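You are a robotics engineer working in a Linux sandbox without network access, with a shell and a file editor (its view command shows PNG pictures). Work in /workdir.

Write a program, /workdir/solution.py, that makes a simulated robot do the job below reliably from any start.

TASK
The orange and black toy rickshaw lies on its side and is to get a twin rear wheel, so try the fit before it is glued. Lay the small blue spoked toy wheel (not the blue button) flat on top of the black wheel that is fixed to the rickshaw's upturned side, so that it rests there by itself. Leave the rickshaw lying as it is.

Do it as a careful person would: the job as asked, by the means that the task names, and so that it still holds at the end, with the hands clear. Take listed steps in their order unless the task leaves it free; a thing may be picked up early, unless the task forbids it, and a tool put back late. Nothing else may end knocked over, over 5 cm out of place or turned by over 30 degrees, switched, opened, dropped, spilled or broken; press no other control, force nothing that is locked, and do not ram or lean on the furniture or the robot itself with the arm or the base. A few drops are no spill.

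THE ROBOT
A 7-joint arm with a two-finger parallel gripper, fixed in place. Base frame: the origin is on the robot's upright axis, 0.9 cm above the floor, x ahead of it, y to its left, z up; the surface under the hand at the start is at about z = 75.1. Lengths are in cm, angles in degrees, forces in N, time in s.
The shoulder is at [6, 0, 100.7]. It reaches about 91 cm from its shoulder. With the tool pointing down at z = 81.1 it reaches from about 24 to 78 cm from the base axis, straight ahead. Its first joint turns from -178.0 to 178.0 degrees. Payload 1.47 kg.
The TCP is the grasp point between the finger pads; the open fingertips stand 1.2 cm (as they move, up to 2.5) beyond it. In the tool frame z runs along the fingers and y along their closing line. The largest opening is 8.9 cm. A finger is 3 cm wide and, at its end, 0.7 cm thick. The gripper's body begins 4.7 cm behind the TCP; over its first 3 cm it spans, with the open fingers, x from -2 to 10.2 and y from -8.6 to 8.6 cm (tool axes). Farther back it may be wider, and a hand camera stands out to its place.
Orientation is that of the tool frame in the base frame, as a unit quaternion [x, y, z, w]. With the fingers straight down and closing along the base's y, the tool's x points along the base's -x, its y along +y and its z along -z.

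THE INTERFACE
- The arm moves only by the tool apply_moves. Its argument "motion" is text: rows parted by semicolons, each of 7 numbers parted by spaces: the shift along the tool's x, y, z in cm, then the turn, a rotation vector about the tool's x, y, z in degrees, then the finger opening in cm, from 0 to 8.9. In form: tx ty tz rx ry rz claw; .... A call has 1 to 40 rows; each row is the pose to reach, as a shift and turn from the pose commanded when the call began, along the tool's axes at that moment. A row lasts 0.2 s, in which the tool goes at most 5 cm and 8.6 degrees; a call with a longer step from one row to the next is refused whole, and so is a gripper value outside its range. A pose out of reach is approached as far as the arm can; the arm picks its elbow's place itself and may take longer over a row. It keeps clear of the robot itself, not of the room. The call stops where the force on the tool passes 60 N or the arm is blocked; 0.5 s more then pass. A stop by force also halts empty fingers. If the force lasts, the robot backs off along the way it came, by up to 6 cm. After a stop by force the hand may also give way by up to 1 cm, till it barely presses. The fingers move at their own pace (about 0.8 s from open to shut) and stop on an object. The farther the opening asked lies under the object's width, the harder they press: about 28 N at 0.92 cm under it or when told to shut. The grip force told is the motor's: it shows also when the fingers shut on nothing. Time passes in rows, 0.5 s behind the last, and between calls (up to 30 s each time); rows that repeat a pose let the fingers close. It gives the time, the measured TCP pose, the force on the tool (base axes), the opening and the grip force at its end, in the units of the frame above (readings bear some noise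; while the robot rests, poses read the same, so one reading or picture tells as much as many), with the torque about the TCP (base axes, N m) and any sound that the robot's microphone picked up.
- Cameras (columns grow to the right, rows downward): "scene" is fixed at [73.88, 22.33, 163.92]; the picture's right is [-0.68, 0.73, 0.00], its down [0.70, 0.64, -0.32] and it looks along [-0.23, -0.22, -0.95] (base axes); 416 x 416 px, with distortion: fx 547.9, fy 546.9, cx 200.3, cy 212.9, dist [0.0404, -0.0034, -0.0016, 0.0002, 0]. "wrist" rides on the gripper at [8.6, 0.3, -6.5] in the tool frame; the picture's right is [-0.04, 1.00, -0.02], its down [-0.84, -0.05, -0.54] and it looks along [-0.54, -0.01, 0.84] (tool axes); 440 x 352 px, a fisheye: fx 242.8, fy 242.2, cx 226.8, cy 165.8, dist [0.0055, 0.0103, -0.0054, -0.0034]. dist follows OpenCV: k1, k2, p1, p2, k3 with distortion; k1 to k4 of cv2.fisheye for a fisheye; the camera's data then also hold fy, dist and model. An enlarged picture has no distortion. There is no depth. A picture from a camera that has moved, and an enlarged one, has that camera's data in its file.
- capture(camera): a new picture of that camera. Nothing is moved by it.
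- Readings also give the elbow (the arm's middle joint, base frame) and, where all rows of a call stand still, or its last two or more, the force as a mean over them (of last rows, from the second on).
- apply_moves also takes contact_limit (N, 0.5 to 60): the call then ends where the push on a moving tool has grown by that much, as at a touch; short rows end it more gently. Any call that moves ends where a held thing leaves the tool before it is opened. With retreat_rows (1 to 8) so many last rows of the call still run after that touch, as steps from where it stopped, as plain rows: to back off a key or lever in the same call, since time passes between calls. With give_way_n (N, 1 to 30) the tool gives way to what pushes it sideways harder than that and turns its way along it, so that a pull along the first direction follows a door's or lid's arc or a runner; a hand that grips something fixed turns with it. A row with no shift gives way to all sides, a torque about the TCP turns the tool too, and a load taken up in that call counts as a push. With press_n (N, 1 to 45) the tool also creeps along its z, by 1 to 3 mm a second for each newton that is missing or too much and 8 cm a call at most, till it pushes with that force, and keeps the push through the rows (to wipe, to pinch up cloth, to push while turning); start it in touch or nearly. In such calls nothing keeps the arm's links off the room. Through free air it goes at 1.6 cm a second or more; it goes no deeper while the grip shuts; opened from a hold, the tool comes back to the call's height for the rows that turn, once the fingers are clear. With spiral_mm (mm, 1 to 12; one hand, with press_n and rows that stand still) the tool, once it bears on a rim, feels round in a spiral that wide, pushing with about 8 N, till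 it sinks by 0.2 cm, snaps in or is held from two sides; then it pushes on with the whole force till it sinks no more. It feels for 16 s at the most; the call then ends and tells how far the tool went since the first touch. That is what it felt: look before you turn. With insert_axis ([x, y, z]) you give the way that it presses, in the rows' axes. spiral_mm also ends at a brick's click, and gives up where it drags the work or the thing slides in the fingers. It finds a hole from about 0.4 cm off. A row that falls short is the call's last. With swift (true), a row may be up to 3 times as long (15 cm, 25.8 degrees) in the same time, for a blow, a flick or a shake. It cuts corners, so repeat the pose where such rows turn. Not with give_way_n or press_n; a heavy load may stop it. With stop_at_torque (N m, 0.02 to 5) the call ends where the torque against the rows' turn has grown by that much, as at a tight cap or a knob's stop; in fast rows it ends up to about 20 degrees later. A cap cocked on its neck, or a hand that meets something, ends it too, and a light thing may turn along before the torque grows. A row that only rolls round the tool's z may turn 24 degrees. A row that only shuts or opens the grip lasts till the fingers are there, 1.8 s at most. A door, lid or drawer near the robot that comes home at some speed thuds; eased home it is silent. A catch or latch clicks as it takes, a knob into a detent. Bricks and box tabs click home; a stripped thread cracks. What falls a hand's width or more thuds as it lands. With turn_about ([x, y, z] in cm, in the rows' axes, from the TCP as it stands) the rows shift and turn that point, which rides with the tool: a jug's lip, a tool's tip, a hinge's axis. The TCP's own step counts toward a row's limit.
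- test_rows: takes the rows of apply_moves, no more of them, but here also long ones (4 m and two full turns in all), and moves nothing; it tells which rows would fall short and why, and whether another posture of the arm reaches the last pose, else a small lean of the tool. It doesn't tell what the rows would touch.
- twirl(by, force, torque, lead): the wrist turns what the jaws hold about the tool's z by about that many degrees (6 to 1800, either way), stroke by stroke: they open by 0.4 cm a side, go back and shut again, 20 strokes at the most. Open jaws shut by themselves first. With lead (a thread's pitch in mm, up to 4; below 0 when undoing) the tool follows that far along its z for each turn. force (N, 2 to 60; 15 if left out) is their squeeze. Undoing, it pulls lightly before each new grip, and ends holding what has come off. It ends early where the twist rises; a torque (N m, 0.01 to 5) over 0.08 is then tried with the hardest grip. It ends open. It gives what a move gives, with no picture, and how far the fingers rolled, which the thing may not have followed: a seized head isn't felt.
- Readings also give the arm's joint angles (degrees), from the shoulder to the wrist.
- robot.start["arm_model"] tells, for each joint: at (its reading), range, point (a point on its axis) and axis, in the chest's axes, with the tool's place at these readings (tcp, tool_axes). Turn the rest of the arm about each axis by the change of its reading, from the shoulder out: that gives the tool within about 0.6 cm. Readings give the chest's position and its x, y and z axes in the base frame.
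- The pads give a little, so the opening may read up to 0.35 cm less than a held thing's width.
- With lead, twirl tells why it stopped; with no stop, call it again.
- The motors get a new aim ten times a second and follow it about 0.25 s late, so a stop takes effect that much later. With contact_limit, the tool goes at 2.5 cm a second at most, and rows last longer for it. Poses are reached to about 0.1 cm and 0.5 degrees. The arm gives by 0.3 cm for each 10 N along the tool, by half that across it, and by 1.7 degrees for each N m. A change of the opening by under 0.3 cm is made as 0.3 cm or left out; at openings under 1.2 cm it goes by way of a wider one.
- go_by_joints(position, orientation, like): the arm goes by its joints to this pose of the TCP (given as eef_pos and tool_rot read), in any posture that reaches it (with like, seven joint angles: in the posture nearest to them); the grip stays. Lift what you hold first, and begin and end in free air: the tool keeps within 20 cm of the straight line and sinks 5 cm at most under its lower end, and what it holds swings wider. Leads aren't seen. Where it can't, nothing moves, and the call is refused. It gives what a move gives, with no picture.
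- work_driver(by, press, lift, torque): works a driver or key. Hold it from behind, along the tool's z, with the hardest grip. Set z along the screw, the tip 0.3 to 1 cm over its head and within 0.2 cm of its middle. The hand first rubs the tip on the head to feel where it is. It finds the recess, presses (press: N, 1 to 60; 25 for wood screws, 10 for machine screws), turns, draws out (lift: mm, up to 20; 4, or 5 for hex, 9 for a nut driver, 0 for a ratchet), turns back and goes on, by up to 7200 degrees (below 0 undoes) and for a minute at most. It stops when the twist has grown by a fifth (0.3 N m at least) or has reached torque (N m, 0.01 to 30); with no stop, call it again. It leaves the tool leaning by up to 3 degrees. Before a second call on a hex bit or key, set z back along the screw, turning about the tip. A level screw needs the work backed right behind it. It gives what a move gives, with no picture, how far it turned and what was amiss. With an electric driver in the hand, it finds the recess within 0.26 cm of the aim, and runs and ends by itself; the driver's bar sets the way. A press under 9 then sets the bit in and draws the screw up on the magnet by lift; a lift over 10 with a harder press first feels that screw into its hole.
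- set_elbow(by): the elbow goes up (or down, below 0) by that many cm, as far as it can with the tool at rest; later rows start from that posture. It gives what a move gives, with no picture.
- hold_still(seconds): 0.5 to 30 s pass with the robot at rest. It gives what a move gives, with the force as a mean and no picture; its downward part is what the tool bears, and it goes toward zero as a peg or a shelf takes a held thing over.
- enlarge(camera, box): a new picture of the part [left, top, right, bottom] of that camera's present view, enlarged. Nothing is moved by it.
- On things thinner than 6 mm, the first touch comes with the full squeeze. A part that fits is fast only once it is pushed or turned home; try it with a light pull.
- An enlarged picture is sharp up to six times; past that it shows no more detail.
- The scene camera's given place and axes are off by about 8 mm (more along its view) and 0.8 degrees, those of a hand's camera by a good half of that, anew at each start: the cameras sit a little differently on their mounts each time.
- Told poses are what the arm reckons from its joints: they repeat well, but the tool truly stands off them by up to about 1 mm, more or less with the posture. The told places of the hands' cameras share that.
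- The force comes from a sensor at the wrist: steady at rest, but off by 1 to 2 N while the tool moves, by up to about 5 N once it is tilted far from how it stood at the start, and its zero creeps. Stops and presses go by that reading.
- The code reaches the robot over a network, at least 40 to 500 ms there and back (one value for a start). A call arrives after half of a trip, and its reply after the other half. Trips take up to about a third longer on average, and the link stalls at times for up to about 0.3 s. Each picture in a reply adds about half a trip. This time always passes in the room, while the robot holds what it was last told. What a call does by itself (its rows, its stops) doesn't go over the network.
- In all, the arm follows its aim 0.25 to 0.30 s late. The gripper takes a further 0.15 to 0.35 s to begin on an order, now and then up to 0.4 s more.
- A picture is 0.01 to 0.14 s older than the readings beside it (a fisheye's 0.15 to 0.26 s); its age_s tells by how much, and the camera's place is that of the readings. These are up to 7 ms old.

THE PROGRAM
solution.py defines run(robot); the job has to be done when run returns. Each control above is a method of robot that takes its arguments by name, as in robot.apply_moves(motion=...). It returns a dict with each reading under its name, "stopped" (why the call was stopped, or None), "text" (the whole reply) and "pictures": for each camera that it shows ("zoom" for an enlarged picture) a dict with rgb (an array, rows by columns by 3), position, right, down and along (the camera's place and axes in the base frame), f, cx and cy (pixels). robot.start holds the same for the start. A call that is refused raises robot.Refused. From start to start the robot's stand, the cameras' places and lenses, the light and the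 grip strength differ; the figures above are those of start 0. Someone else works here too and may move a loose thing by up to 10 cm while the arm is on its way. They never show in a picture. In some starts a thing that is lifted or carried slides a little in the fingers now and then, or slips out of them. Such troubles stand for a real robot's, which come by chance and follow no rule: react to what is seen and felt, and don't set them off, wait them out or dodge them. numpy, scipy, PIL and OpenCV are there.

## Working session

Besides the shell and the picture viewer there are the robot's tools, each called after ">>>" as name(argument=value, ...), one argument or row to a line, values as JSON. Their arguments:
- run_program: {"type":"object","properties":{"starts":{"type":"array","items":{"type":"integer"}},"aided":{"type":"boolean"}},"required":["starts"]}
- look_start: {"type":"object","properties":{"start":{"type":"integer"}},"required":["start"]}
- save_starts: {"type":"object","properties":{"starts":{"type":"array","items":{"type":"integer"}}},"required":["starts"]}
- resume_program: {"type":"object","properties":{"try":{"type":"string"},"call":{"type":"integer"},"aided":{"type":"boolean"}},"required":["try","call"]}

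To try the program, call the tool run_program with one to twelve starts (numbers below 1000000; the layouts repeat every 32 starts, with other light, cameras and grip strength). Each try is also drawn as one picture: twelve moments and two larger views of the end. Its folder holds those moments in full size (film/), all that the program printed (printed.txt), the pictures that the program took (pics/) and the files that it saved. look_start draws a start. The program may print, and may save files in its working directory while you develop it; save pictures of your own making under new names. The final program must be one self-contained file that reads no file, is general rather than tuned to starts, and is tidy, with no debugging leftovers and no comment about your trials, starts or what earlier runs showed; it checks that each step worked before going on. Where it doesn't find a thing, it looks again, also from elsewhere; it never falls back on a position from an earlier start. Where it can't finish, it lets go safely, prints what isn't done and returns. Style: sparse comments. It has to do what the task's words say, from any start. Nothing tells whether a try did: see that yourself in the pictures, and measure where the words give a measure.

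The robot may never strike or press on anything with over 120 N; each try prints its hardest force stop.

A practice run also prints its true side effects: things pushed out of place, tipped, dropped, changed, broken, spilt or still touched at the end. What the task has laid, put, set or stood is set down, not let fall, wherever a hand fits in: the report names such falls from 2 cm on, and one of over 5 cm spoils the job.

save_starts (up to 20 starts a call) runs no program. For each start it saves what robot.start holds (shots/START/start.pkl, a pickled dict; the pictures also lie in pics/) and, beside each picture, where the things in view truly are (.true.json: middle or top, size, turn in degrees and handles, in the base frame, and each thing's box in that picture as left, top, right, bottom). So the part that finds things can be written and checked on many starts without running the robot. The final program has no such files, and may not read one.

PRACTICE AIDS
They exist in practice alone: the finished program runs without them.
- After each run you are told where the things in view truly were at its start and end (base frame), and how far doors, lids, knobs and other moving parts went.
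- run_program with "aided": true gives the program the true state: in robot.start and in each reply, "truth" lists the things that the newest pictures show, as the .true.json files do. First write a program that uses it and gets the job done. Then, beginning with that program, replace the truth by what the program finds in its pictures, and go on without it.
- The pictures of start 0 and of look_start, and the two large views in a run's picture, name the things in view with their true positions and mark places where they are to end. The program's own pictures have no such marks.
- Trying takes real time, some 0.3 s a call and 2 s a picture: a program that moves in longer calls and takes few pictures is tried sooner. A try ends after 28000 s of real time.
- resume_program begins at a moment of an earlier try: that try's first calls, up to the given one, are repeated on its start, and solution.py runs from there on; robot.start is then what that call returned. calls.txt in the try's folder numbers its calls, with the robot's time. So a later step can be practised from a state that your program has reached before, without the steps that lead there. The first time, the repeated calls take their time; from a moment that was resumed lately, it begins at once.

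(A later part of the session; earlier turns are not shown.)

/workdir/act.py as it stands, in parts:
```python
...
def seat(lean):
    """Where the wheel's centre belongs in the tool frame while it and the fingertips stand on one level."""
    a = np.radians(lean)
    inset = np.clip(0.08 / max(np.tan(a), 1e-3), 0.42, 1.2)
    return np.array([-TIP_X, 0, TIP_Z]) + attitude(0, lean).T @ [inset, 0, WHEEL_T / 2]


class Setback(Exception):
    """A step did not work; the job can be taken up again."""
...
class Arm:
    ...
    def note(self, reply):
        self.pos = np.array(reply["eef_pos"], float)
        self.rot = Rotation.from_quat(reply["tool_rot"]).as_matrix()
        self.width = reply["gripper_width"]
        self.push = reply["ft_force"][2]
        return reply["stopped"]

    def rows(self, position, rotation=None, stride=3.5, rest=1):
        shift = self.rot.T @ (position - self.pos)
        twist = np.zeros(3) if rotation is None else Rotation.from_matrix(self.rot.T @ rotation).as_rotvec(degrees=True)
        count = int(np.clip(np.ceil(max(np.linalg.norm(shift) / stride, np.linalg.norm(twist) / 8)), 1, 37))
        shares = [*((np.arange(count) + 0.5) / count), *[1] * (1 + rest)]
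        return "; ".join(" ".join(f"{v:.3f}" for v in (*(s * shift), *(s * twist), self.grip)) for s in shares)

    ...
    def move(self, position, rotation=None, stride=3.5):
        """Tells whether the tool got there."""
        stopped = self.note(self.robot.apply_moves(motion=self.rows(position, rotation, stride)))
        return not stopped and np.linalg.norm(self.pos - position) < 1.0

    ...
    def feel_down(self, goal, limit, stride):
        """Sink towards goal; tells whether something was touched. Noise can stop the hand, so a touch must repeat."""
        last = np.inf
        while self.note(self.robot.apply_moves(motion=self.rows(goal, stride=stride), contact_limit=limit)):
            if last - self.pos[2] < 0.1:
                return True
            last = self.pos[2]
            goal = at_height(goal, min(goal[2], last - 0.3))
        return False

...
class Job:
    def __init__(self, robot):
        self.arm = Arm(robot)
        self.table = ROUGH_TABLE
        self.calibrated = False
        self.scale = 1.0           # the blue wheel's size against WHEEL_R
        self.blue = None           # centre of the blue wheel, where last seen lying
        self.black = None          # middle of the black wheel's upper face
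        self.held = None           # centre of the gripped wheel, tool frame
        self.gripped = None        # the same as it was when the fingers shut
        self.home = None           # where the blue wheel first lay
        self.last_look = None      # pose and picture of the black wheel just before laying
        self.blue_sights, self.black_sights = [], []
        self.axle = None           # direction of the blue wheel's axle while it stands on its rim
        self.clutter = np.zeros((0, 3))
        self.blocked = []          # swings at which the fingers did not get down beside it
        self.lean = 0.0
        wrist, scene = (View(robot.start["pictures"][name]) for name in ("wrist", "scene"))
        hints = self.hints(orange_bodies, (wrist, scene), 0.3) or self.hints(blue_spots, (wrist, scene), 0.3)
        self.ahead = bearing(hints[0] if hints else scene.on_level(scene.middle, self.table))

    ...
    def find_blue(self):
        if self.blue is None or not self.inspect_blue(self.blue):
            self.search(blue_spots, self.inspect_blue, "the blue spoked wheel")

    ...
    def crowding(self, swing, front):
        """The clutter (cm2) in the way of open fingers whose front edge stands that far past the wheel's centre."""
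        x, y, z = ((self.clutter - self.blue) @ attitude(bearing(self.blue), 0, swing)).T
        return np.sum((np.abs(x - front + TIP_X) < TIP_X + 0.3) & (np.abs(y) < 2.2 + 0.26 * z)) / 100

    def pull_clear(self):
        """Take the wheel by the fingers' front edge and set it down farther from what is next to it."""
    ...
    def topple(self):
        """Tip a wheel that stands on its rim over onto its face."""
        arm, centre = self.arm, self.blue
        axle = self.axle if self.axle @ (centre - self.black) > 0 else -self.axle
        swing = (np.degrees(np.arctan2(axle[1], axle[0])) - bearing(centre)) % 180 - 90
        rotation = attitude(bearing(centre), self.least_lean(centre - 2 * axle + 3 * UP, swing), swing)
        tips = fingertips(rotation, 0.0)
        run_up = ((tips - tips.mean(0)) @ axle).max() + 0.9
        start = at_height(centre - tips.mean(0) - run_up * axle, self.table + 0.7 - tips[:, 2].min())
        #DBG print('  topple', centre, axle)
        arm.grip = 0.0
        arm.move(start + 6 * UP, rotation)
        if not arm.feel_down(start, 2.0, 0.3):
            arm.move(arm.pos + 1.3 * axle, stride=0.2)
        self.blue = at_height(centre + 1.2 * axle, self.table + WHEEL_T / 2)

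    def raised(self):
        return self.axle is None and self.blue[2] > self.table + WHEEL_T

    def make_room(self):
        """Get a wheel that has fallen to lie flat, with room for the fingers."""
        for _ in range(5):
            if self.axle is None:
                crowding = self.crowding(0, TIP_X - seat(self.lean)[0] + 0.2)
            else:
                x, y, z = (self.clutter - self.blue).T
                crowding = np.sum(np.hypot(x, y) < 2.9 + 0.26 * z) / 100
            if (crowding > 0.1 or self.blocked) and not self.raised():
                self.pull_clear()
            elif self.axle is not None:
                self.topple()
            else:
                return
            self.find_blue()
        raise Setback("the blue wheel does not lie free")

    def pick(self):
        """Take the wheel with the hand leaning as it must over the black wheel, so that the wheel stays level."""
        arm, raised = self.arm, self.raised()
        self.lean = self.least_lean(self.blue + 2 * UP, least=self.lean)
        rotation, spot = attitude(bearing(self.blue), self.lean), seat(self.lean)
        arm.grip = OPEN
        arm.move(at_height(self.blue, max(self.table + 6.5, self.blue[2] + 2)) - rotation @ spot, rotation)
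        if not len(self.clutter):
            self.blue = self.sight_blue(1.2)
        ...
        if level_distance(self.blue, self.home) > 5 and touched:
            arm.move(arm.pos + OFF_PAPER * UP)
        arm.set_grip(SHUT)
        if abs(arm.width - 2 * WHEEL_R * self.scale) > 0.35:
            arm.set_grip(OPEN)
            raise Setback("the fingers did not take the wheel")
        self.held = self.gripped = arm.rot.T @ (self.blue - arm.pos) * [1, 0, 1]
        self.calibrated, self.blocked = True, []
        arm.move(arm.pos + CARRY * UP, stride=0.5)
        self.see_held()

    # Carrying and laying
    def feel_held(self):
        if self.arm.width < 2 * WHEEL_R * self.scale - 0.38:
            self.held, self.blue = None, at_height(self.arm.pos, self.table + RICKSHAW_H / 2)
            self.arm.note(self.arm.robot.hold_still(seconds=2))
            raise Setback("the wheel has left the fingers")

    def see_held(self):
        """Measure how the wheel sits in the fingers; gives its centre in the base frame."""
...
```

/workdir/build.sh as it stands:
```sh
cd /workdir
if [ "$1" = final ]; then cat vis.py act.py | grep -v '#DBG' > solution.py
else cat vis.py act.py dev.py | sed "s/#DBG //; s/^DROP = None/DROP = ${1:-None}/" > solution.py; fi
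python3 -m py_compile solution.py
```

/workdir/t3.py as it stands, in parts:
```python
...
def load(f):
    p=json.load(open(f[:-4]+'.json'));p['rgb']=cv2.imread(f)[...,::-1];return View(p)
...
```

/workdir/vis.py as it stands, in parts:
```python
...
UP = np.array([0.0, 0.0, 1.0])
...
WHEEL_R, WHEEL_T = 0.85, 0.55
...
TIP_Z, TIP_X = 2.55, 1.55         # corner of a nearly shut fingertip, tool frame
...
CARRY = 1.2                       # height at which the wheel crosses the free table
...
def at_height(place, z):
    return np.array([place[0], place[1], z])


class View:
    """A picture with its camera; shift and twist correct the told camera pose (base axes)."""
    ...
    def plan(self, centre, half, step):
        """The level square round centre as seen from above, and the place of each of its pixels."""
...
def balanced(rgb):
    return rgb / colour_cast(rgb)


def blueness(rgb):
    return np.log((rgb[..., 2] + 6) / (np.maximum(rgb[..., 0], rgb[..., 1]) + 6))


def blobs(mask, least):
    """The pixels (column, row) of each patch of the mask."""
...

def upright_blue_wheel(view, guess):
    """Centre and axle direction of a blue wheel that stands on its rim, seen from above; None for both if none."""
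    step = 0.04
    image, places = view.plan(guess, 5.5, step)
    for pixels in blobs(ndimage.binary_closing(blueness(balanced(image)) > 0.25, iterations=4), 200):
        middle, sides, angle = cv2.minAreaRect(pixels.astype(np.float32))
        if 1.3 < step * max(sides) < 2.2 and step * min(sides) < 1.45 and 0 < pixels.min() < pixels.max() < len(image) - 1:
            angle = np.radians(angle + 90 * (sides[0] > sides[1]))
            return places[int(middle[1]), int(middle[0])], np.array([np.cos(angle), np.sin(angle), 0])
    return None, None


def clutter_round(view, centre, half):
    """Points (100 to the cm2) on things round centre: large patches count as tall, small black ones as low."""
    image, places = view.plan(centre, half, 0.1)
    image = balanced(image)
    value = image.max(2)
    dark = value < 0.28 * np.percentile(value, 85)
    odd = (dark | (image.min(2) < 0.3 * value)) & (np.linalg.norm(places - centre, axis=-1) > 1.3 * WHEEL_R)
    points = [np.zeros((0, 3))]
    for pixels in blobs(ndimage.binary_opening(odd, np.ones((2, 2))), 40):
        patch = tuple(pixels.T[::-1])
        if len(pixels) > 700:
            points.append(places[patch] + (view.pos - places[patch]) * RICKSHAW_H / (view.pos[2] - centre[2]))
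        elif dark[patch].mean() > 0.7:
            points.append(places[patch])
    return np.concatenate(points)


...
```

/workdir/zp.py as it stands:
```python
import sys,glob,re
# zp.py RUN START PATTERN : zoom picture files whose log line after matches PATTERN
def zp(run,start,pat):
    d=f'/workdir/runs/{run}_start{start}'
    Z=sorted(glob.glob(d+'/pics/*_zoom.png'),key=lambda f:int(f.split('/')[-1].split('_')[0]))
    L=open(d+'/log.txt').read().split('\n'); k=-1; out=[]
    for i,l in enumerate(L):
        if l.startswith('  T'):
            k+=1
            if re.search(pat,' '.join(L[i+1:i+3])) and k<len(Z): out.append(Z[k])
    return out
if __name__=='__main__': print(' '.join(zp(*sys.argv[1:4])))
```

View /workdir/pics/m.png

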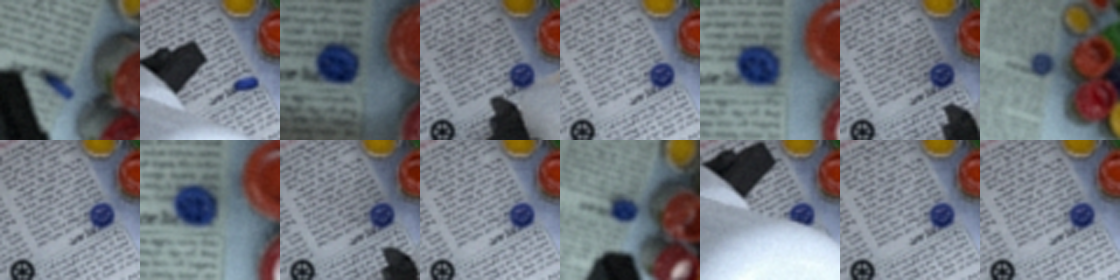

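```bash
cd /workdir && python3 - <<'E'
s=open('act.py').read()
def rep(a,b):
    global s
    assert s.count(a)==1,(s.count(a),a)
    s=s.replace(a,b)
def between(a,b,new):
    global s
    s=s[:s.index(a)]+new+s[s.index(b):]
rep("upright_blue_wheel(","tilted_blue_wheel(")
rep("while it stands on its rim","while it does not lie flat")
between("    def make_room(self","    def pick(self",'''    def cramped(self):
        if self.axle is None:
            return self.crowding(0, TIP_X - seat(self.lean)[0] + 0.2) > 0.1
        x, y, z = (self.clutter - self.blue).T
        return self.axle[2] > 0.25 or np.sum(np.hypot(x, y) < 2.9 + 0.26 * z) > 10

    def make_room(self):
        """Get a wheel that has fallen to lie flat, with room for the fingers."""
        for _ in range(5):
            if (self.blocked or self.cramped()) and not self.raised():
                self.pull_clear()
            elif self.axle is not None:
                self.topple()
            else:
                return
            self.find_blue()
        raise Setback("the blue wheel does not lie free")

''')
rep('''        axle = self.axle if self.axle @ (centre - self.black) > 0 else -self.axle
''','''        axle = at_height(self.axle, 0)
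        axle *= 1 if axle @ (self.home - centre) > 0 else -1
''')
rep('''        arm.move(arm.pos + CARRY * UP, stride=0.5)
        self.see_held()
''','''        arm.move(arm.pos + CARRY * UP, stride=0.5)
        self.feel_held()
''')
rep('''        last = np.inf
        while self.note(self.robot.apply_moves(motion=self.rows(goal, stride=stride), contact_limit=limit)):
''','''        last, width = np.inf, self.width
        while self.note(self.robot.apply_moves(motion=self.rows(goal, stride=stride), contact_limit=limit)):
            if self.width < width - 0.38:
                break
''')
open('act.py','w').write(s)
s=open('vis.py').read()
between("def upright_blue_wheel(","def clutter_round(",'''def tilted_blue_wheel(view, guess):
    """Centre and axle direction of a blue wheel that stands on its rim or leans, seen from above; else two Nones."""
    step = 0.04
    image, places = view.plan(guess, 5.5, step)
    for pixels in blobs(ndimage.binary_closing(blueness(balanced(image)) > 0.25, iterations=4), 200):
        middle, sides, angle = cv2.minAreaRect(pixels.astype(np.float32))
        whole = 4 < pixels.min() and pixels.max() < len(image) - 5
        if whole and 1.35 < step * max(sides) < 2.15:
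            angle = np.radians(angle + 90 * (sides[0] > sides[1]))
            rise = (step * min(sides) - WHEEL_T) / (2 * WHEEL_R)
            return places[int(middle[1]), int(middle[0])], np.array([np.cos(angle), np.sin(angle), rise])
    return None, None


''')
open('vis.py','w').write(s)
E
sh build.sh final; python3 -m pyflakes solution.py 2>&1 | head; awk 'length>120' solution.py | wc -l; wc -l solution.py; python3 - <<'E'
import json,cv2,numpy as np,sys
sys.path.insert(0,'/workdir')
from vis import *
from zp import zp
np.set_printoptions(precision=2,suppress=True)
for f in zp('016','40','inspect'):
    j=json.load(open(f[:-4]+'.json')); j['rgb']=cv2.imread(f)[...,::-1]; v=View(j)
    print(*tilted_blue_wheel(v,at_height(v.pos,76.2)),end=' | ')
E
```

```text
python3.13: No module named pyflakes
0
849 solution.py
[48.35  8.16 76.2 ] [-1.    0.    0.66] | [48.3   8.18 76.2 ] [0.   1.   0.69] | None None | [ 71.32 -11.33  76.2 ] [-0.89  0.45  0.02] | [ 71.29 -11.24  76.2 ] [-0.89  0.45  0.03] | [ 72.01 -11.51  76.2 ] [-0.71  0.71  0.59] | None None | [ 72.   -11.42  76.2 ] [-0.71  0.71  0.57] | None None | [ 71.94 -11.5   76.2 ] [-0.71  0.71  0.59] | None None | None None | None None | None None | [ 81.74 -18.09  76.2 ] [0.   1.   0.85] | None None | None None | [ 81.76 -18.12  76.2 ] [0.   1.   0.88] | None None | None None | None None | None None | None None | None None | None None | None None | [ 81.81 -18.16  76.2 ] [0.49 0.87 0.86] | None None | None None | 
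```

>>> run_program(
  starts=[100,101,102,103,104,105,106,107,108,109],
)

```text
start 100: the program ran to its end; ended at 75 s after 57 calls; force stops 0; side effects: none; picture: runs/017_start100/film.png
truly, at the start (base frame, cm): toy wheel middle [44.0, 12.3, 76.3], turned -88.0 degrees; toy wheel middle [74.2, 11.2, 80.8], turned -78.0 degrees; glue gun trigger middle [59.4, -17.3, 78.1], slid to -0.0 (shut 0.0, open 1.4); red paint jar middle [67.4, -8.3, 77.9], turned -116.0 degrees; glue gun middle [60.8, -15.7, 78.3], turned 10.0 degrees; toy wheel middle [66.8, 2.4, 76.3], turned -88.0 degrees; yellow paint jar middle [66.8, -11.4, 77.9], turned -148.0 degrees; toy wheel middle [67.9, 4.0, 76.3], turned -63.0 degrees; toy wheel middle [69.1, 2.4, 76.3], turned -38.0 degrees; glue gun stand middle [67.3, -17.3, 79.0], turned to 0.0 degrees (shut 0.0, open 80.0); orange paint jar middle [70.7, -7.6, 77.9], turned -123.0 degrees; blue paint jar middle [70.0, -10.7, 77.9], turned -158.0 degrees; green paint jar middle [73.0, -9.9, 77.9], turned -150.0 degrees; yellow paint jar cap middle [74.6, -7.0, 76.7], turned -88.0 degrees; clay saucer middle [69.5, -19.2, 76.7], turned -88.0 degrees; newspaper middle [73.1, 11.8, 76.1], its own corners [[60.8, 28.7, 78.3], [58.9, -5.2, 76.7], [86.3, -6.1, 76.1], [87.4, 28.8, 76.5]], 100% lying open
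truly, at the end (base frame, cm): toy wheel middle [74.4, 11.3, 81.3], turned -96.0 degrees; toy wheel middle [74.2, 11.2, 80.8], turned -77.0 degrees; toy wheel middle [68.0, 4.1, 76.3], turned -63.0 degrees; toy wheel middle [69.1, 2.4, 76.3], turned -38.0 degrees; toy rickshaw middle [77.4, 13.7, 78.6], turned 0.0 degrees; toy wheel middle [66.8, 2.4, 76.3], turned -88.0 degrees; newspaper middle [73.1, 11.8, 76.1], its own corners [[60.8, 28.7, 78.3], [58.9, -5.2, 76.7], [86.3, -6.1, 76.1], [87.4, 28.8, 76.5]], 100% lying open; orange paint jar middle [70.7, -7.6, 77.9], turned -123.0 degrees; red paint jar middle [67.4, -8.3, 77.9], turned -116.0 degrees; yellow paint jar cap middle [74.6, -7.0, 76.7], turned -88.0 degrees; green paint jar middle [73.0, -9.9, 77.9], turned -150.0 degrees; blue paint jar middle [70.0, -10.7, 77.9], turned -158.0 degrees; orange paint jar cap middle [77.3, -8.6, 76.7], turned -88.0 degrees; yellow paint jar middle [66.8, -11.4, 77.9], turned -148.0 degrees; blue paint jar cap middle [80.4, -9.6, 76.7], turned -88.0 degrees; green paint jar cap middle [77.9, -11.6, 76.7], turned -88.0 degrees
truly, parts that move: glue gun trigger slides from 0 (shut) to 14 (open) mm: -0 at the start, -0 to -0 on the way, -0 at the end; glue gun stand turns from 0 (shut) to 80 (open) degrees: 0 at the start, 0 to 0 on the way, 0 at the end
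Done: the blue wheel rests on the rickshaw's black wheel.

start 101: the program ran to its end; ended at 76 s after 57 calls; force stops 0; side effects: none; picture: runs/017_start101/film.png
truly, at the start (base frame, cm): toy wheel middle [46.1, 7.1, 75.5], turned -92.0 degrees; toy wheel middle [76.2, 3.5, 80.0], turned -82.0 degrees; glue gun trigger middle [59.0, -23.7, 77.3], slid to -0.0 (shut 0.0, open 1.4); toy wheel middle [68.1, -4.6, 75.5], turned -92.0 degrees; glue gun middle [60.6, -22.1, 77.4], turned 5.0 degrees; toy wheel middle [69.3, -3.1, 75.5], turned -67.0 degrees; red paint jar middle [67.8, -15.3, 77.1], turned -120.0 degrees; toy wheel middle [70.4, -4.8, 75.5], turned -42.0 degrees; yellow paint jar middle [66.9, -18.4, 77.1], turned -152.0 degrees; orange paint jar middle [71.1, -15.0, 77.1], turned -127.0 degrees; glue gun stand middle [66.9, -24.3, 78.2], turned to 0.0 degrees (shut 0.0, open 80.0); blue paint jar middle [70.1, -18.0, 77.1], turned -162.0 degrees
truly, at the end (base frame, cm): toy wheel middle [76.1, 3.5, 80.5], turned -98.0 degrees; toy wheel middle [76.2, 3.5, 80.0], turned -82.0 degrees; toy wheel middle [69.3, -3.1, 75.5], turned -67.0 degrees; toy wheel middle [70.4, -4.8, 75.5], turned -42.0 degrees; toy rickshaw middle [79.6, 5.7, 77.7], turned -5.0 degrees; toy wheel middle [68.1, -4.6, 75.5], turned -92.0 degrees; newspaper middle [75.1, 4.2, 75.3], its own corners [[64.3, 22.1, 77.5], [59.5, -11.5, 75.8], [86.8, -14.7, 75.2], [90.8, 20.0, 75.6]], 100% lying open; orange paint jar middle [71.1, -15.0, 77.1], turned -127.0 degrees; red paint jar middle [67.8, -15.3, 77.1], turned -120.0 degrees; yellow paint jar cap middle [75.1, -14.6, 75.9], turned -93.0 degrees; green paint jar middle [73.2, -17.4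, 77.1], turned -154.0 degrees; blue paint jar middle [70.1, -18.0, 77.1], turned -162.0 degrees; orange paint jar cap middle [77.6, -16.4, 75.8], turned -92.0 degrees; yellow paint jar middle [66.9, -18.4, 77.1], turned -152.0 degrees; blue paint jar cap middle [80.6, -17.7, 75.8], turned -92.0 degrees; green paint jar cap middle [77.9, -19.5, 75.8], turned -92.0 degrees
truly, parts that move: glue gun trigger slides from 0 (shut) to 14 (open) mm: -0 at the start, -0 to -0 on the way, -0 at the end; glue gun stand turns from 0 (shut) to 80 (open) degrees: 0 at the start, 0 to 0 on the way, 0 at the end
Done: the blue wheel rests on the rickshaw's black wheel.

start 102: the program ran to its end; ended at 79 s after 57 calls; force stops 0; side effects: none; picture: runs/017_start102/film.png
truly, at the start (base frame, cm): toy wheel middle [44.5, 7.6, 77.2], turned -88.0 degrees; toy wheel middle [74.7, 6.1, 81.7], turned -78.0 degrees; sponge middle [49.2, 39.3, 78.6]; sanding block middle [49.2, 59.4, 78.4], turned -65.0 degrees; wooden plaque middle [60.6, 44.3, 77.5], turned -80.0 degrees
truly, at the end (base frame, cm): toy wheel middle [74.8, 5.9, 82.2], turned -95.0 degrees; toy wheel middle [74.7, 6.1, 81.7], turned -79.0 degrees; toy wheel middle [68.3, -1.0, 77.2], turned -64.0 degrees; toy wheel middle [69.5, -2.7, 77.2], turned -39.0 degrees; toy wheel middle [67.2, -2.6, 77.2], turned -88.0 degrees; toy rickshaw middle [77.9, 8.5, 79.5], turned -1.0 degrees; newspaper middle [73.6, 6.7, 77.0], its own corners [[61.6, 23.8, 79.2], [59.1, -10.1, 77.6], [86.5, -11.4, 77.0], [88.1, 23.4, 77.4]], 100% lying open; orange paint jar middle [70.9, -12.7, 78.8], turned -123.0 degrees; red paint jar middle [67.5, -13.3, 78.8], turned -116.0 degrees; yellow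 paint jar cap middle [74.8, -12.1, 77.6], turned -88.0 degrees; green paint jar middle [73.1, -15.0, 78.8], turned -150.0 degrees; blue paint jar middle [70.1, -15.8, 78.8], turned -158.0 degrees; orange paint jar cap middle [77.4, -13.7, 77.6], turned -88.0 degrees; yellow paint jar middle [66.8, -16.4, 78.8], turned -148.0 degrees; blue paint jar cap middle [80.5, -14.8, 77.6], turned -88.0 degrees; green paint jar cap middle [77.9, -16.8, 77.6], turned -88.0 degrees
truly, parts that move: glue gun trigger slides from 0 (shut) to 14 (open) mm: -0 at the start, -0 to -0 on the way, -0 at the end; glue gun stand turns from 0 (shut) to 80 (open) degrees: 0 at the start, 0 to 0 on the way, 0 at the end
Done: the blue wheel rests on the rickshaw's black wheel.

start 103: the program ran to its end; ended at 94 s after 58 calls; force stops 0; side effects: none; picture: runs/017_start103/film.png
truly, at the start (base frame, cm): toy wheel middle [15.6, -43.0, 75.6], turned -174.0 degrees; toy wheel middle [16.5, -73.3, 80.1], turned -164.0 degrees; sponge middle [54.2, -38.1, 76.9]; wooden plaque middle [54.8, -50.7, 75.9], turned 179.0 degrees; mixing cup middle [45.0, -65.4, 77.0], turned -117.0 degrees; sanding block middle [67.0, -42.4, 76.8], turned 151.0 degrees
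truly, at the end (base frame, cm): toy wheel middle [16.5, -73.3, 80.6], turned -179.0 degrees; toy wheel middle [16.4, -73.3, 80.1], turned -165.0 degrees; toy wheel middle [8.9, -67.5, 75.6], turned -149.0 degrees; toy wheel middle [7.4, -68.8, 75.6], turned -124.0 degrees; toy wheel middle [7.2, -66.5, 75.6], turned -174.0 degrees; toy rickshaw middle [19.1, -76.3, 77.8], turned -87.0 degrees; newspaper middle [17.0, -72.1, 75.4], its own corners [[33.1, -58.8, 77.6], [-0.9, -59.0, 75.9], [0.0, -86.5, 75.3], [34.9, -85.3, 75.7]], 100% lying open; orange paint jar middle [-2.5, -71.0, 77.2], turned 151.0 degrees; red paint jar middle [-3.4, -67.7, 77.2], turned 158.0 degrees; yellow paint jar cap middle [-1.6, -74.9, 76.0], turned -174.0 degrees; green paint jar middle [-4.6, -73.4, 77.2], turned 124.0 degrees; blue paint jar middle [-5.7, -70.5, 77.2], turned 116.0 degrees; orange paint jar cap middle [-3.1, -77.6, 75.9], turned -174.0 degrees; yellow paint jar middle [-6.6, -67.3, 77.2], turned 126.0 degrees; blue paint jar cap middle [-3.9, -80.8, 75.9], turned -174.0 degrees; green paint jar cap middle [-6.0, -78.4, 75.9], turned -174.0 degrees
truly, parts that move: glue gun trigger slides from 0 (shut) to 14 (open) mm: -0 at the start, -0 to -0 on the way, -0 at the end; glue gun stand turns from 0 (shut) to 80 (open) degrees: 0 at the start, 0 to 0 on the way, 0 at the end
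Done: the blue wheel rests on the rickshaw's black wheel.

start 104: the program ran to its end; ended at 73 s after 55 calls; force stops 0; side effects: none; picture: runs/017_start104/film.png
truly, at the start (base frame, cm): toy wheel middle [48.2, 7.7, 75.6], turned -95.0 degrees; toy wheel middle [78.1, 2.8, 80.1], turned -85.0 degrees; glue gun middle [61.4, -22.1, 77.6], turned 2.0 degrees; glue gun trigger middle [59.7, -23.6, 77.4], slid to -0.0 (shut 0.0, open 1.4); rear axle middle [53.8, -42.6, 76.6], turned to 0.0 degrees (shut 0.0, open 360.0); toy truck middle [54.2, -46.2, 77.9], turned -83.0 degrees; glue gun cord middle [51.6, -48.5, 76.0]; glue gun stand middle [67.5, -24.5, 78.4], turned to 0.0 degrees (shut 0.0, open 80.0); front axle middle [54.6, -49.4, 76.6], turned to 0.0 degrees (shut 0.0, open 360.0); yellow paint jar middle [67.8, -18.7, 77.3], turned -155.0 degrees; clay saucer middle [69.5, -26.8, 76.0], turned -95.0 degrees; red paint jar middle [68.8, -15.6, 77.3], turned -123.0 degrees; blue paint jar middle [71.1, -18.4, 77.3], turned -165.0 degrees; ceramic tile middle [68.2, -46.7, 75.7], turned -100.0 degrees; clay pot middle [55.5, -60.2, 78.8], turned -95.0 degrees; orange paint jar middle [72.2, -15.4, 77.3], turned -130.0 degrees
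truly, at the end (base frame, cm): toy wheel middle [78.2, 2.9, 80.7], turned -95.0 degrees; toy wheel middle [78.1, 2.8, 80.1], turned -85.0 degrees; toy wheel middle [71.0, -3.5, 75.7], turned -70.0 degrees; toy wheel middle [71.9, -5.3, 75.7], turned -45.0 degrees; toy rickshaw middle [81.6, 4.8, 77.9], turned -7.0 degrees; toy wheel middle [69.7, -5.0, 75.7], turned -95.0 degrees; newspaper middle [77.0, 3.6, 75.4], its own corners [[67.0, 21.9, 77.7], [60.8, -11.5, 76.0], [87.9, -15.8, 75.4], [93.4, 18.6, 75.8]], 100% lying open; orange paint jar middle [72.2, -15.4, 77.3], turned -130.0 degrees; red paint jar middle [68.8, -15.6, 77.3], turned -123.0 degrees; yellow paint jar cap middle [76.2, -15.3, 76.0], turned -95.0 degrees; green paint jar middle [74.2, -18.0, 77.3], turned -157.0 degrees; blue paint jar middle [71.1, -18.4, 77.3], turned -165.0 degrees; orange paint jar cap middle [78.6, -17.2, 76.0], turned -95.0 degrees; yellow paint jar middle [67.8, -18.7, 77.3], turned -155.0 degrees; blue paint jar cap middle [81.6, -18.6, 76.0], turned -95.0 degrees; green paint jar cap middle [78.8, -20.3, 76.0], turned -95.0 degrees
truly, parts that move: glue gun trigger slides from 0 (shut) to 14 (open) mm: -0 at the start, -0 to -0 on the way, -0 at the end; rear axle turns from 0 (shut) to 360 (open) degrees: 0 at the start, 0 to 0 on the way, 0 at the end; glue gun stand turns from 0 (shut) to 80 (open) degrees: 0 at the start, 0 to 0 on the way, 0 at the end; front axle turns from 0 (shut) to 360 (open) degrees: 0 at the start, 0 to 0 on the way, 0 at the end
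Done: the blue wheel rests on the rickshaw's black wheel.

start 105: the program ran to its end; ended at 99 s after 60 calls; force stops 0; side effects: none; picture: runs/017_start105/film.png
truly, at the start (base frame, cm): toy wheel middle [6.5, -43.1, 76.0], turned -175.0 degrees; toy wheel middle [6.6, -73.4, 80.5], turned -165.0 degrees; sponge middle [43.2, -40.5, 77.4]
truly, at the end (base frame, cm): toy wheel middle [6.6, -73.5, 81.0], turned -174.0 degrees; toy wheel middle [6.8, -73.3, 80.5], turned -165.0 degrees; toy wheel middle [-0.8, -67.4, 76.0], turned -150.0 degrees; toy wheel middle [-2.4, -68.7, 76.0], turned -125.0 degrees; toy wheel middle [-2.5, -66.4, 76.0], turned -175.0 degrees; toy rickshaw middle [9.4, -76.4, 78.3], turned -88.0 degrees; newspaper middle [7.2, -72.2, 75.8], its own corners [[23.6, -59.3, 78.0], [-10.4, -58.7, 76.4], [-10.1, -86.2, 75.8], [24.8, -85.8, 76.2]], 100% lying open; orange paint jar middle [-12.3, -70.7, 77.6], turned 150.0 degrees; red paint jar middle [-13.1, -67.4, 77.6], turned 157.0 degrees; yellow paint jar cap middle [-11.5, -74.5, 76.4], turned -175.0 degrees; green paint jar middle [-14.5, -73.0, 77.6], turned 123.0 degrees; blue paint jar middle [-15.5, -70.0, 77.6], turned 115.0 degrees; yellow paint jar middle [-16.3, -66.8, 77.6], turned 125.0 degrees; orange paint jar cap middle [-13.0, -77.2, 76.4], turned -175.0 degrees; blue paint jar cap middle [-13.9, -80.4, 76.4], turned -175.0 degrees; green paint jar cap middle [-16.0, -78.0, 76.4], turned -175.0 degrees
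truly, parts that move: glue gun trigger slides from 0 (shut) to 14 (open) mm: -0 at the start, -0 to -0 on the way, -0 at the end; glue gun stand turns from 0 (shut) to 80 (open) degrees: 0 at the start, 0 to 0 on the way, 0 at the end
Done: the blue wheel rests on the rickshaw's black wheel.

start 106: the program ran to its end; ended at 75 s after 55 calls; force stops 0; side effects: none; picture: runs/017_start106/film.png
truly, at the start (base frame, cm): toy wheel middle [47.8, 10.5, 75.8], turned -86.0 degrees; toy wheel middle [78.1, 10.1, 80.3], turned -76.0 degrees; glue gun trigger middle [63.9, -18.7, 77.6], slid to -0.0 (shut 0.0, open 1.4); glue gun middle [65.3, -17.0, 77.7], turned 11.0 degrees; red paint jar middle [71.7, -9.5, 77.4], turned -114.0 degrees; yellow paint jar middle [71.1, -12.6, 77.4], turned -146.0 degrees; glue gun stand middle [71.8, -18.5, 78.5], turned to 0.0 degrees (shut 0.0, open 80.0); toy wheel middle [70.9, 1.2, 75.8], turned -86.0 degrees; blue paint jar middle [74.3, -11.9, 77.4], turned -156.0 degrees; orange paint jar middle [75.0, -8.8, 77.4], turned -121.0 degrees; toy wheel middle [72.0, 2.8, 75.8], turned -61.0 degrees; toy wheel middle [73.2, 1.2, 75.8], turned -36.0 degrees; green paint jar middle [77.3, -11.0, 77.4], turned -148.0 degrees; clay saucer middle [74.1, -20.4, 76.2], turned -86.0 degrees; yellow paint jar cap middle [78.9, -8.0, 76.2], turned -86.0 degrees; red paint jar cap middle [79.4, -14.7, 76.2], turned -86.0 degrees
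truly, at the end (base frame, cm): toy wheel middle [78.1, 10.2, 80.8], turned -92.0 degrees; toy wheel middle [78.0, 10.1, 80.3], turned -75.0 degrees; toy wheel middle [72.0, 2.8, 75.8], turned -61.0 degrees; toy wheel middle [73.2, 1.2, 75.8], turned -36.0 degrees; toy rickshaw middle [81.2, 12.8, 78.0], turned 2.0 degrees; toy wheel middle [70.9, 1.2, 75.8], turned -86.0 degrees; newspaper middle [76.9, 10.7, 75.6], its own corners [[64.3, 27.3, 77.8], [63.1, -6.6, 76.2], [90.6, -6.8, 75.5], [90.8, 28.1, 76.0]], 100% lying open; orange paint jar middle [75.0, -8.8, 77.4], turned -121.0 degrees; red paint jar middle [71.7, -9.5, 77.4], turned -114.0 degrees; yellow paint jar cap middle [78.9, -8.0, 76.2], turned -86.0 degrees; green paint jar middle [77.3, -11.0, 77.4], turned -148.0 degrees; blue paint jar middle [74.3, -11.9, 77.4], turned -156.0 degrees; orange paint jar cap middle [81.6, -9.5, 76.2], turned -86.0 degrees; yellow paint jar middle [71.1, -12.6, 77.4], turned -146.0 degrees; blue paint jar cap middle [84.8, -10.5, 76.2], turned -86.0 degrees; green paint jar cap middle [82.2, -12.5, 76.2], turned -86.0 degrees
truly, parts that move: glue gun trigger slides from 0 (shut) to 14 (open) mm: -0 at the start, -0 to -0 on the way, -0 at the end; glue gun stand turns from 0 (shut) to 80 (open) degrees: 0 at the start, 0 to 0 on the way, 0 at the end
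Done: the blue wheel rests on the rickshaw's black wheel.

start 107: the program ran to its end; ended at 132 s after 76 calls; force stops 0; side effects: none; picture: runs/017_start107/film.png
truly, at the start (base frame, cm): toy wheel middle [45.1, 4.5, 76.4], turned -89.0 degrees; toy wheel middle [75.3, 2.6, 80.9], turned -79.0 degrees; sponge middle [45.2, 39.0, 77.8]; wooden plaque middle [61.9, 39.6, 76.7], turned -93.0 degrees; mixing cup middle [76.1, 31.2, 77.8], turned -53.0 degrees; sanding block middle [49.1, 55.4, 77.6], turned -51.0 degrees; newspaper middle [74.2, 3.2, 76.2], its own corners [[62.4, 20.5, 78.5], [59.4, -13.3, 76.8], [86.8, -15.0, 76.2], [88.9, 19.8, 76.6]], 100% lying open; toy rickshaw middle [78.6, 5.0, 78.7], turned -2.0 degrees; toy wheel middle [68.8, -4.4, 76.4], turned -64.0 degrees; toy wheel middle [67.6, -6.0, 76.4], turned -89.0 degrees
truly, at the end (base frame, cm): toy wheel middle [75.5, 2.6, 81.4], turned -97.0 degrees; toy wheel middle [75.4, 2.6, 80.9], turned -79.0 degrees; toy wheel middle [68.8, -4.4, 76.4], turned -64.0 degrees; toy wheel middle [70.0, -6.1, 76.4], turned -39.0 degrees; toy wheel middle [67.7, -6.0, 76.4], turned -89.0 degrees; toy rickshaw middle [78.6, 5.0, 78.7], turned -2.0 degrees; newspaper middle [74.2, 3.2, 76.2], its own corners [[62.5, 20.5, 78.4], [59.5, -13.3, 76.7], [86.9, -15.0, 76.2], [89.0, 19.8, 76.6]], 100% lying open; orange paint jar middle [71.2, -16.1, 78.0], turned -124.0 degrees; red paint jar middle [67.9, -16.7, 78.0], turned -117.0 degrees; yellow paint jar cap middle [75.2, -15.6, 76.8], turned -89.0 degrees; green paint jar middle [73.4, -18.5, 78.0], turned -151.0 degrees; blue paint jar middle [70.4, -19.2, 78.0], turned -159.0 degrees; yellow paint jar middle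 [67.1, -19.8, 78.0], turned -149.0 degrees; orange paint jar cap middle [77.7, -17.3, 76.8], turned -89.0 degrees; blue paint jar cap middle [80.9, -18.4, 76.8], turned -89.0 degrees; green paint jar cap middle [78.2, -20.3, 76.8], turned -89.0 degrees
truly, parts that move: glue gun trigger slides from 0 (shut) to 14 (open) mm: -0 at the start, -0 to -0 on the way, -0 at the end; glue gun stand turns from 0 (shut) to 80 (open) degrees: 0 at the start, 0 to 0 on the way, 0 at the end
Trying again: the wheel has left the fingers.
Done: the blue wheel rests on the rickshaw's black wheel.

start 108: the program ran to its end; ended at 76 s after 57 calls; force stops 0; side effects: none; picture: runs/017_start108/film.png
truly, at the start (base frame, cm): toy wheel middle [44.8, 9.9, 76.0], turned -89.0 degrees; toy wheel middle [75.0, 7.9, 80.5], turned -79.0 degrees; sponge middle [46.7, 50.7, 77.3]; wooden plaque middle [58.8, 41.6, 76.3], turned -138.0 degrees
truly, at the end (base frame, cm): toy wheel middle [75.2, 7.9, 81.0], turned -96.0 degrees; toy wheel middle [75.0, 7.9, 80.5], turned -79.0 degrees; toy wheel middle [68.5, 0.9, 76.0], turned -64.0 degrees; toy wheel middle [69.6, -0.8, 76.0], turned -39.0 degrees; toy rickshaw middle [78.3, 10.3, 78.2], turned -2.0 degrees; toy wheel middle [67.3, -0.7, 76.0], turned -89.0 degrees; newspaper middle [73.9, 8.5, 75.8], its own corners [[62.1, 25.8, 78.0], [59.1, -8.0, 76.3], [86.5, -9.7, 75.7], [88.7, 25.1, 76.1]], 100% lying open; orange paint jar middle [70.9, -10.8, 77.6], turned -124.0 degrees; red paint jar middle [67.6, -11.3, 77.6], turned -117.0 degrees; yellow paint jar cap middle [74.8, -10.3, 76.4], turned -90.0 degrees; green paint jar middle [73.1, -13.1, 77.6], turned -151.0 degrees; blue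 paint jar middle [70.1, -13.9, 77.6], turned -159.0 degrees; orange paint jar cap middle [77.4, -12.0, 76.3], turned -89.0 degrees; yellow paint jar middle [66.8, -14.5, 77.6], turned -149.0 degrees; blue paint jar cap middle [80.5, -13.1, 76.3], turned -89.0 degrees; green paint jar cap middle [77.9, -15.0, 76.3], turned -89.0 degrees
truly, parts that move: glue gun trigger slides from 0 (shut) to 14 (open) mm: -0 at the start, -0 to -0 on the way, -0 at the end; glue gun stand turns from 0 (shut) to 80 (open) degrees: 0 at the start, 0 to 0 on the way, 0 at the end
Done: the blue wheel rests on the rickshaw's black wheel.

start 109: the program ran to its end; ended at 88 s after 57 calls; force stops 0; side effects: none; picture: runs/017_start109/film.png
truly, at the start (base frame, cm): toy wheel middle [46.6, 5.4, 76.5], turned -92.0 degrees; toy wheel middle [76.7, 1.8, 81.0], turned -82.0 degrees; glue gun trigger middle [59.5, -25.4, 78.3], slid to -0.0 (shut 0.0, open 1.4); glue gun middle [61.1, -23.8, 78.4], turned 5.0 degrees; red paint jar middle [68.3, -17.0, 78.1], turned -120.0 degrees; toy wheel middle [68.6, -6.3, 76.5], turned -92.0 degrees; yellow paint jar middle [67.4, -20.1, 78.1], turned -152.0 degrees; toy wheel middle [69.8, -4.8, 76.5], turned -67.0 degrees; toy wheel middle [70.9, -6.5, 76.5], turned -42.0 degrees; glue gun stand middle [67.4, -25.9, 79.2], turned to 0.0 degrees (shut 0.0, open 80.0); orange paint jar middle [71.7, -16.6, 78.1], turned -127.0 degrees; blue paint jar middle [70.6, -19.7, 78.1], turned -162.0 degrees; green paint jar middle [73.7, -19.1, 78.1], turned -154.0 degrees; clay saucer middle [69.5, -28.1, 76.9], turned -92.0 degrees; yellow paint jar cap middle [75.6, -16.3, 76.9], turned -92.0 degrees; newspaper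 middle [75.6, 2.6, 76.3], its own corners [[64.8, 20.4, 78.5], [60.0, -13.2, 76.9], [87.3, -16.3, 76.2], [91.3, 18.3, 76.7]], 100% lying open
truly, at the end (base frame, cm): toy wheel middle [76.7, 1.8, 81.5], turned -98.0 degrees; toy wheel middle [76.7, 1.8, 81.0], turned -82.0 degrees; toy wheel middle [69.9, -4.8, 76.5], turned -67.0 degrees; toy wheel middle [70.9, -6.5, 76.5], turned -42.0 degrees; toy rickshaw middle [80.2, 4.0, 78.7], turned -5.0 degrees; toy wheel middle [68.6, -6.3, 76.5], turned -92.0 degrees; newspaper middle [75.6, 2.6, 76.3], its own corners [[64.8, 20.4, 78.5], [60.0, -13.2, 76.8], [87.3, -16.3, 76.2], [91.3, 18.3, 76.6]], 100% lying open; orange paint jar middle [71.7, -16.6, 78.1], turned -127.0 degrees; red paint jar middle [68.3, -17.0, 78.1], turned -120.0 degrees; yellow paint jar cap middle [75.6, -16.3, 76.9], turned -93.0 degrees; green paint jar middle [73.7, -19.1, 78.1], turned -154.0 degrees; blue paint jar middle [70.6, -19.7, 78.1], turned -162.0 degrees; orange paint jar cap middle [78.1, -18.1, 76.9], turned -92.0 degrees; yellow paint jar middle [67.4, -20.1, 78.1], turned -152.0 degrees; blue paint jar cap middle [81.2, -19.4, 76.9], turned -92.0 degrees; green paint jar cap middle [78.4, -21.2, 76.9], turned -92.0 degrees
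truly, parts that move: glue gun trigger slides from 0 (shut) to 14 (open) mm: -0 at the start, -0 to -0 on the way, -0 at the end; glue gun stand turns from 0 (shut) to 80 (open) degrees: 0 at the start, 0 to 0 on the way, 0 at the end
Done: the blue wheel rests on the rickshaw's black wheel.
```

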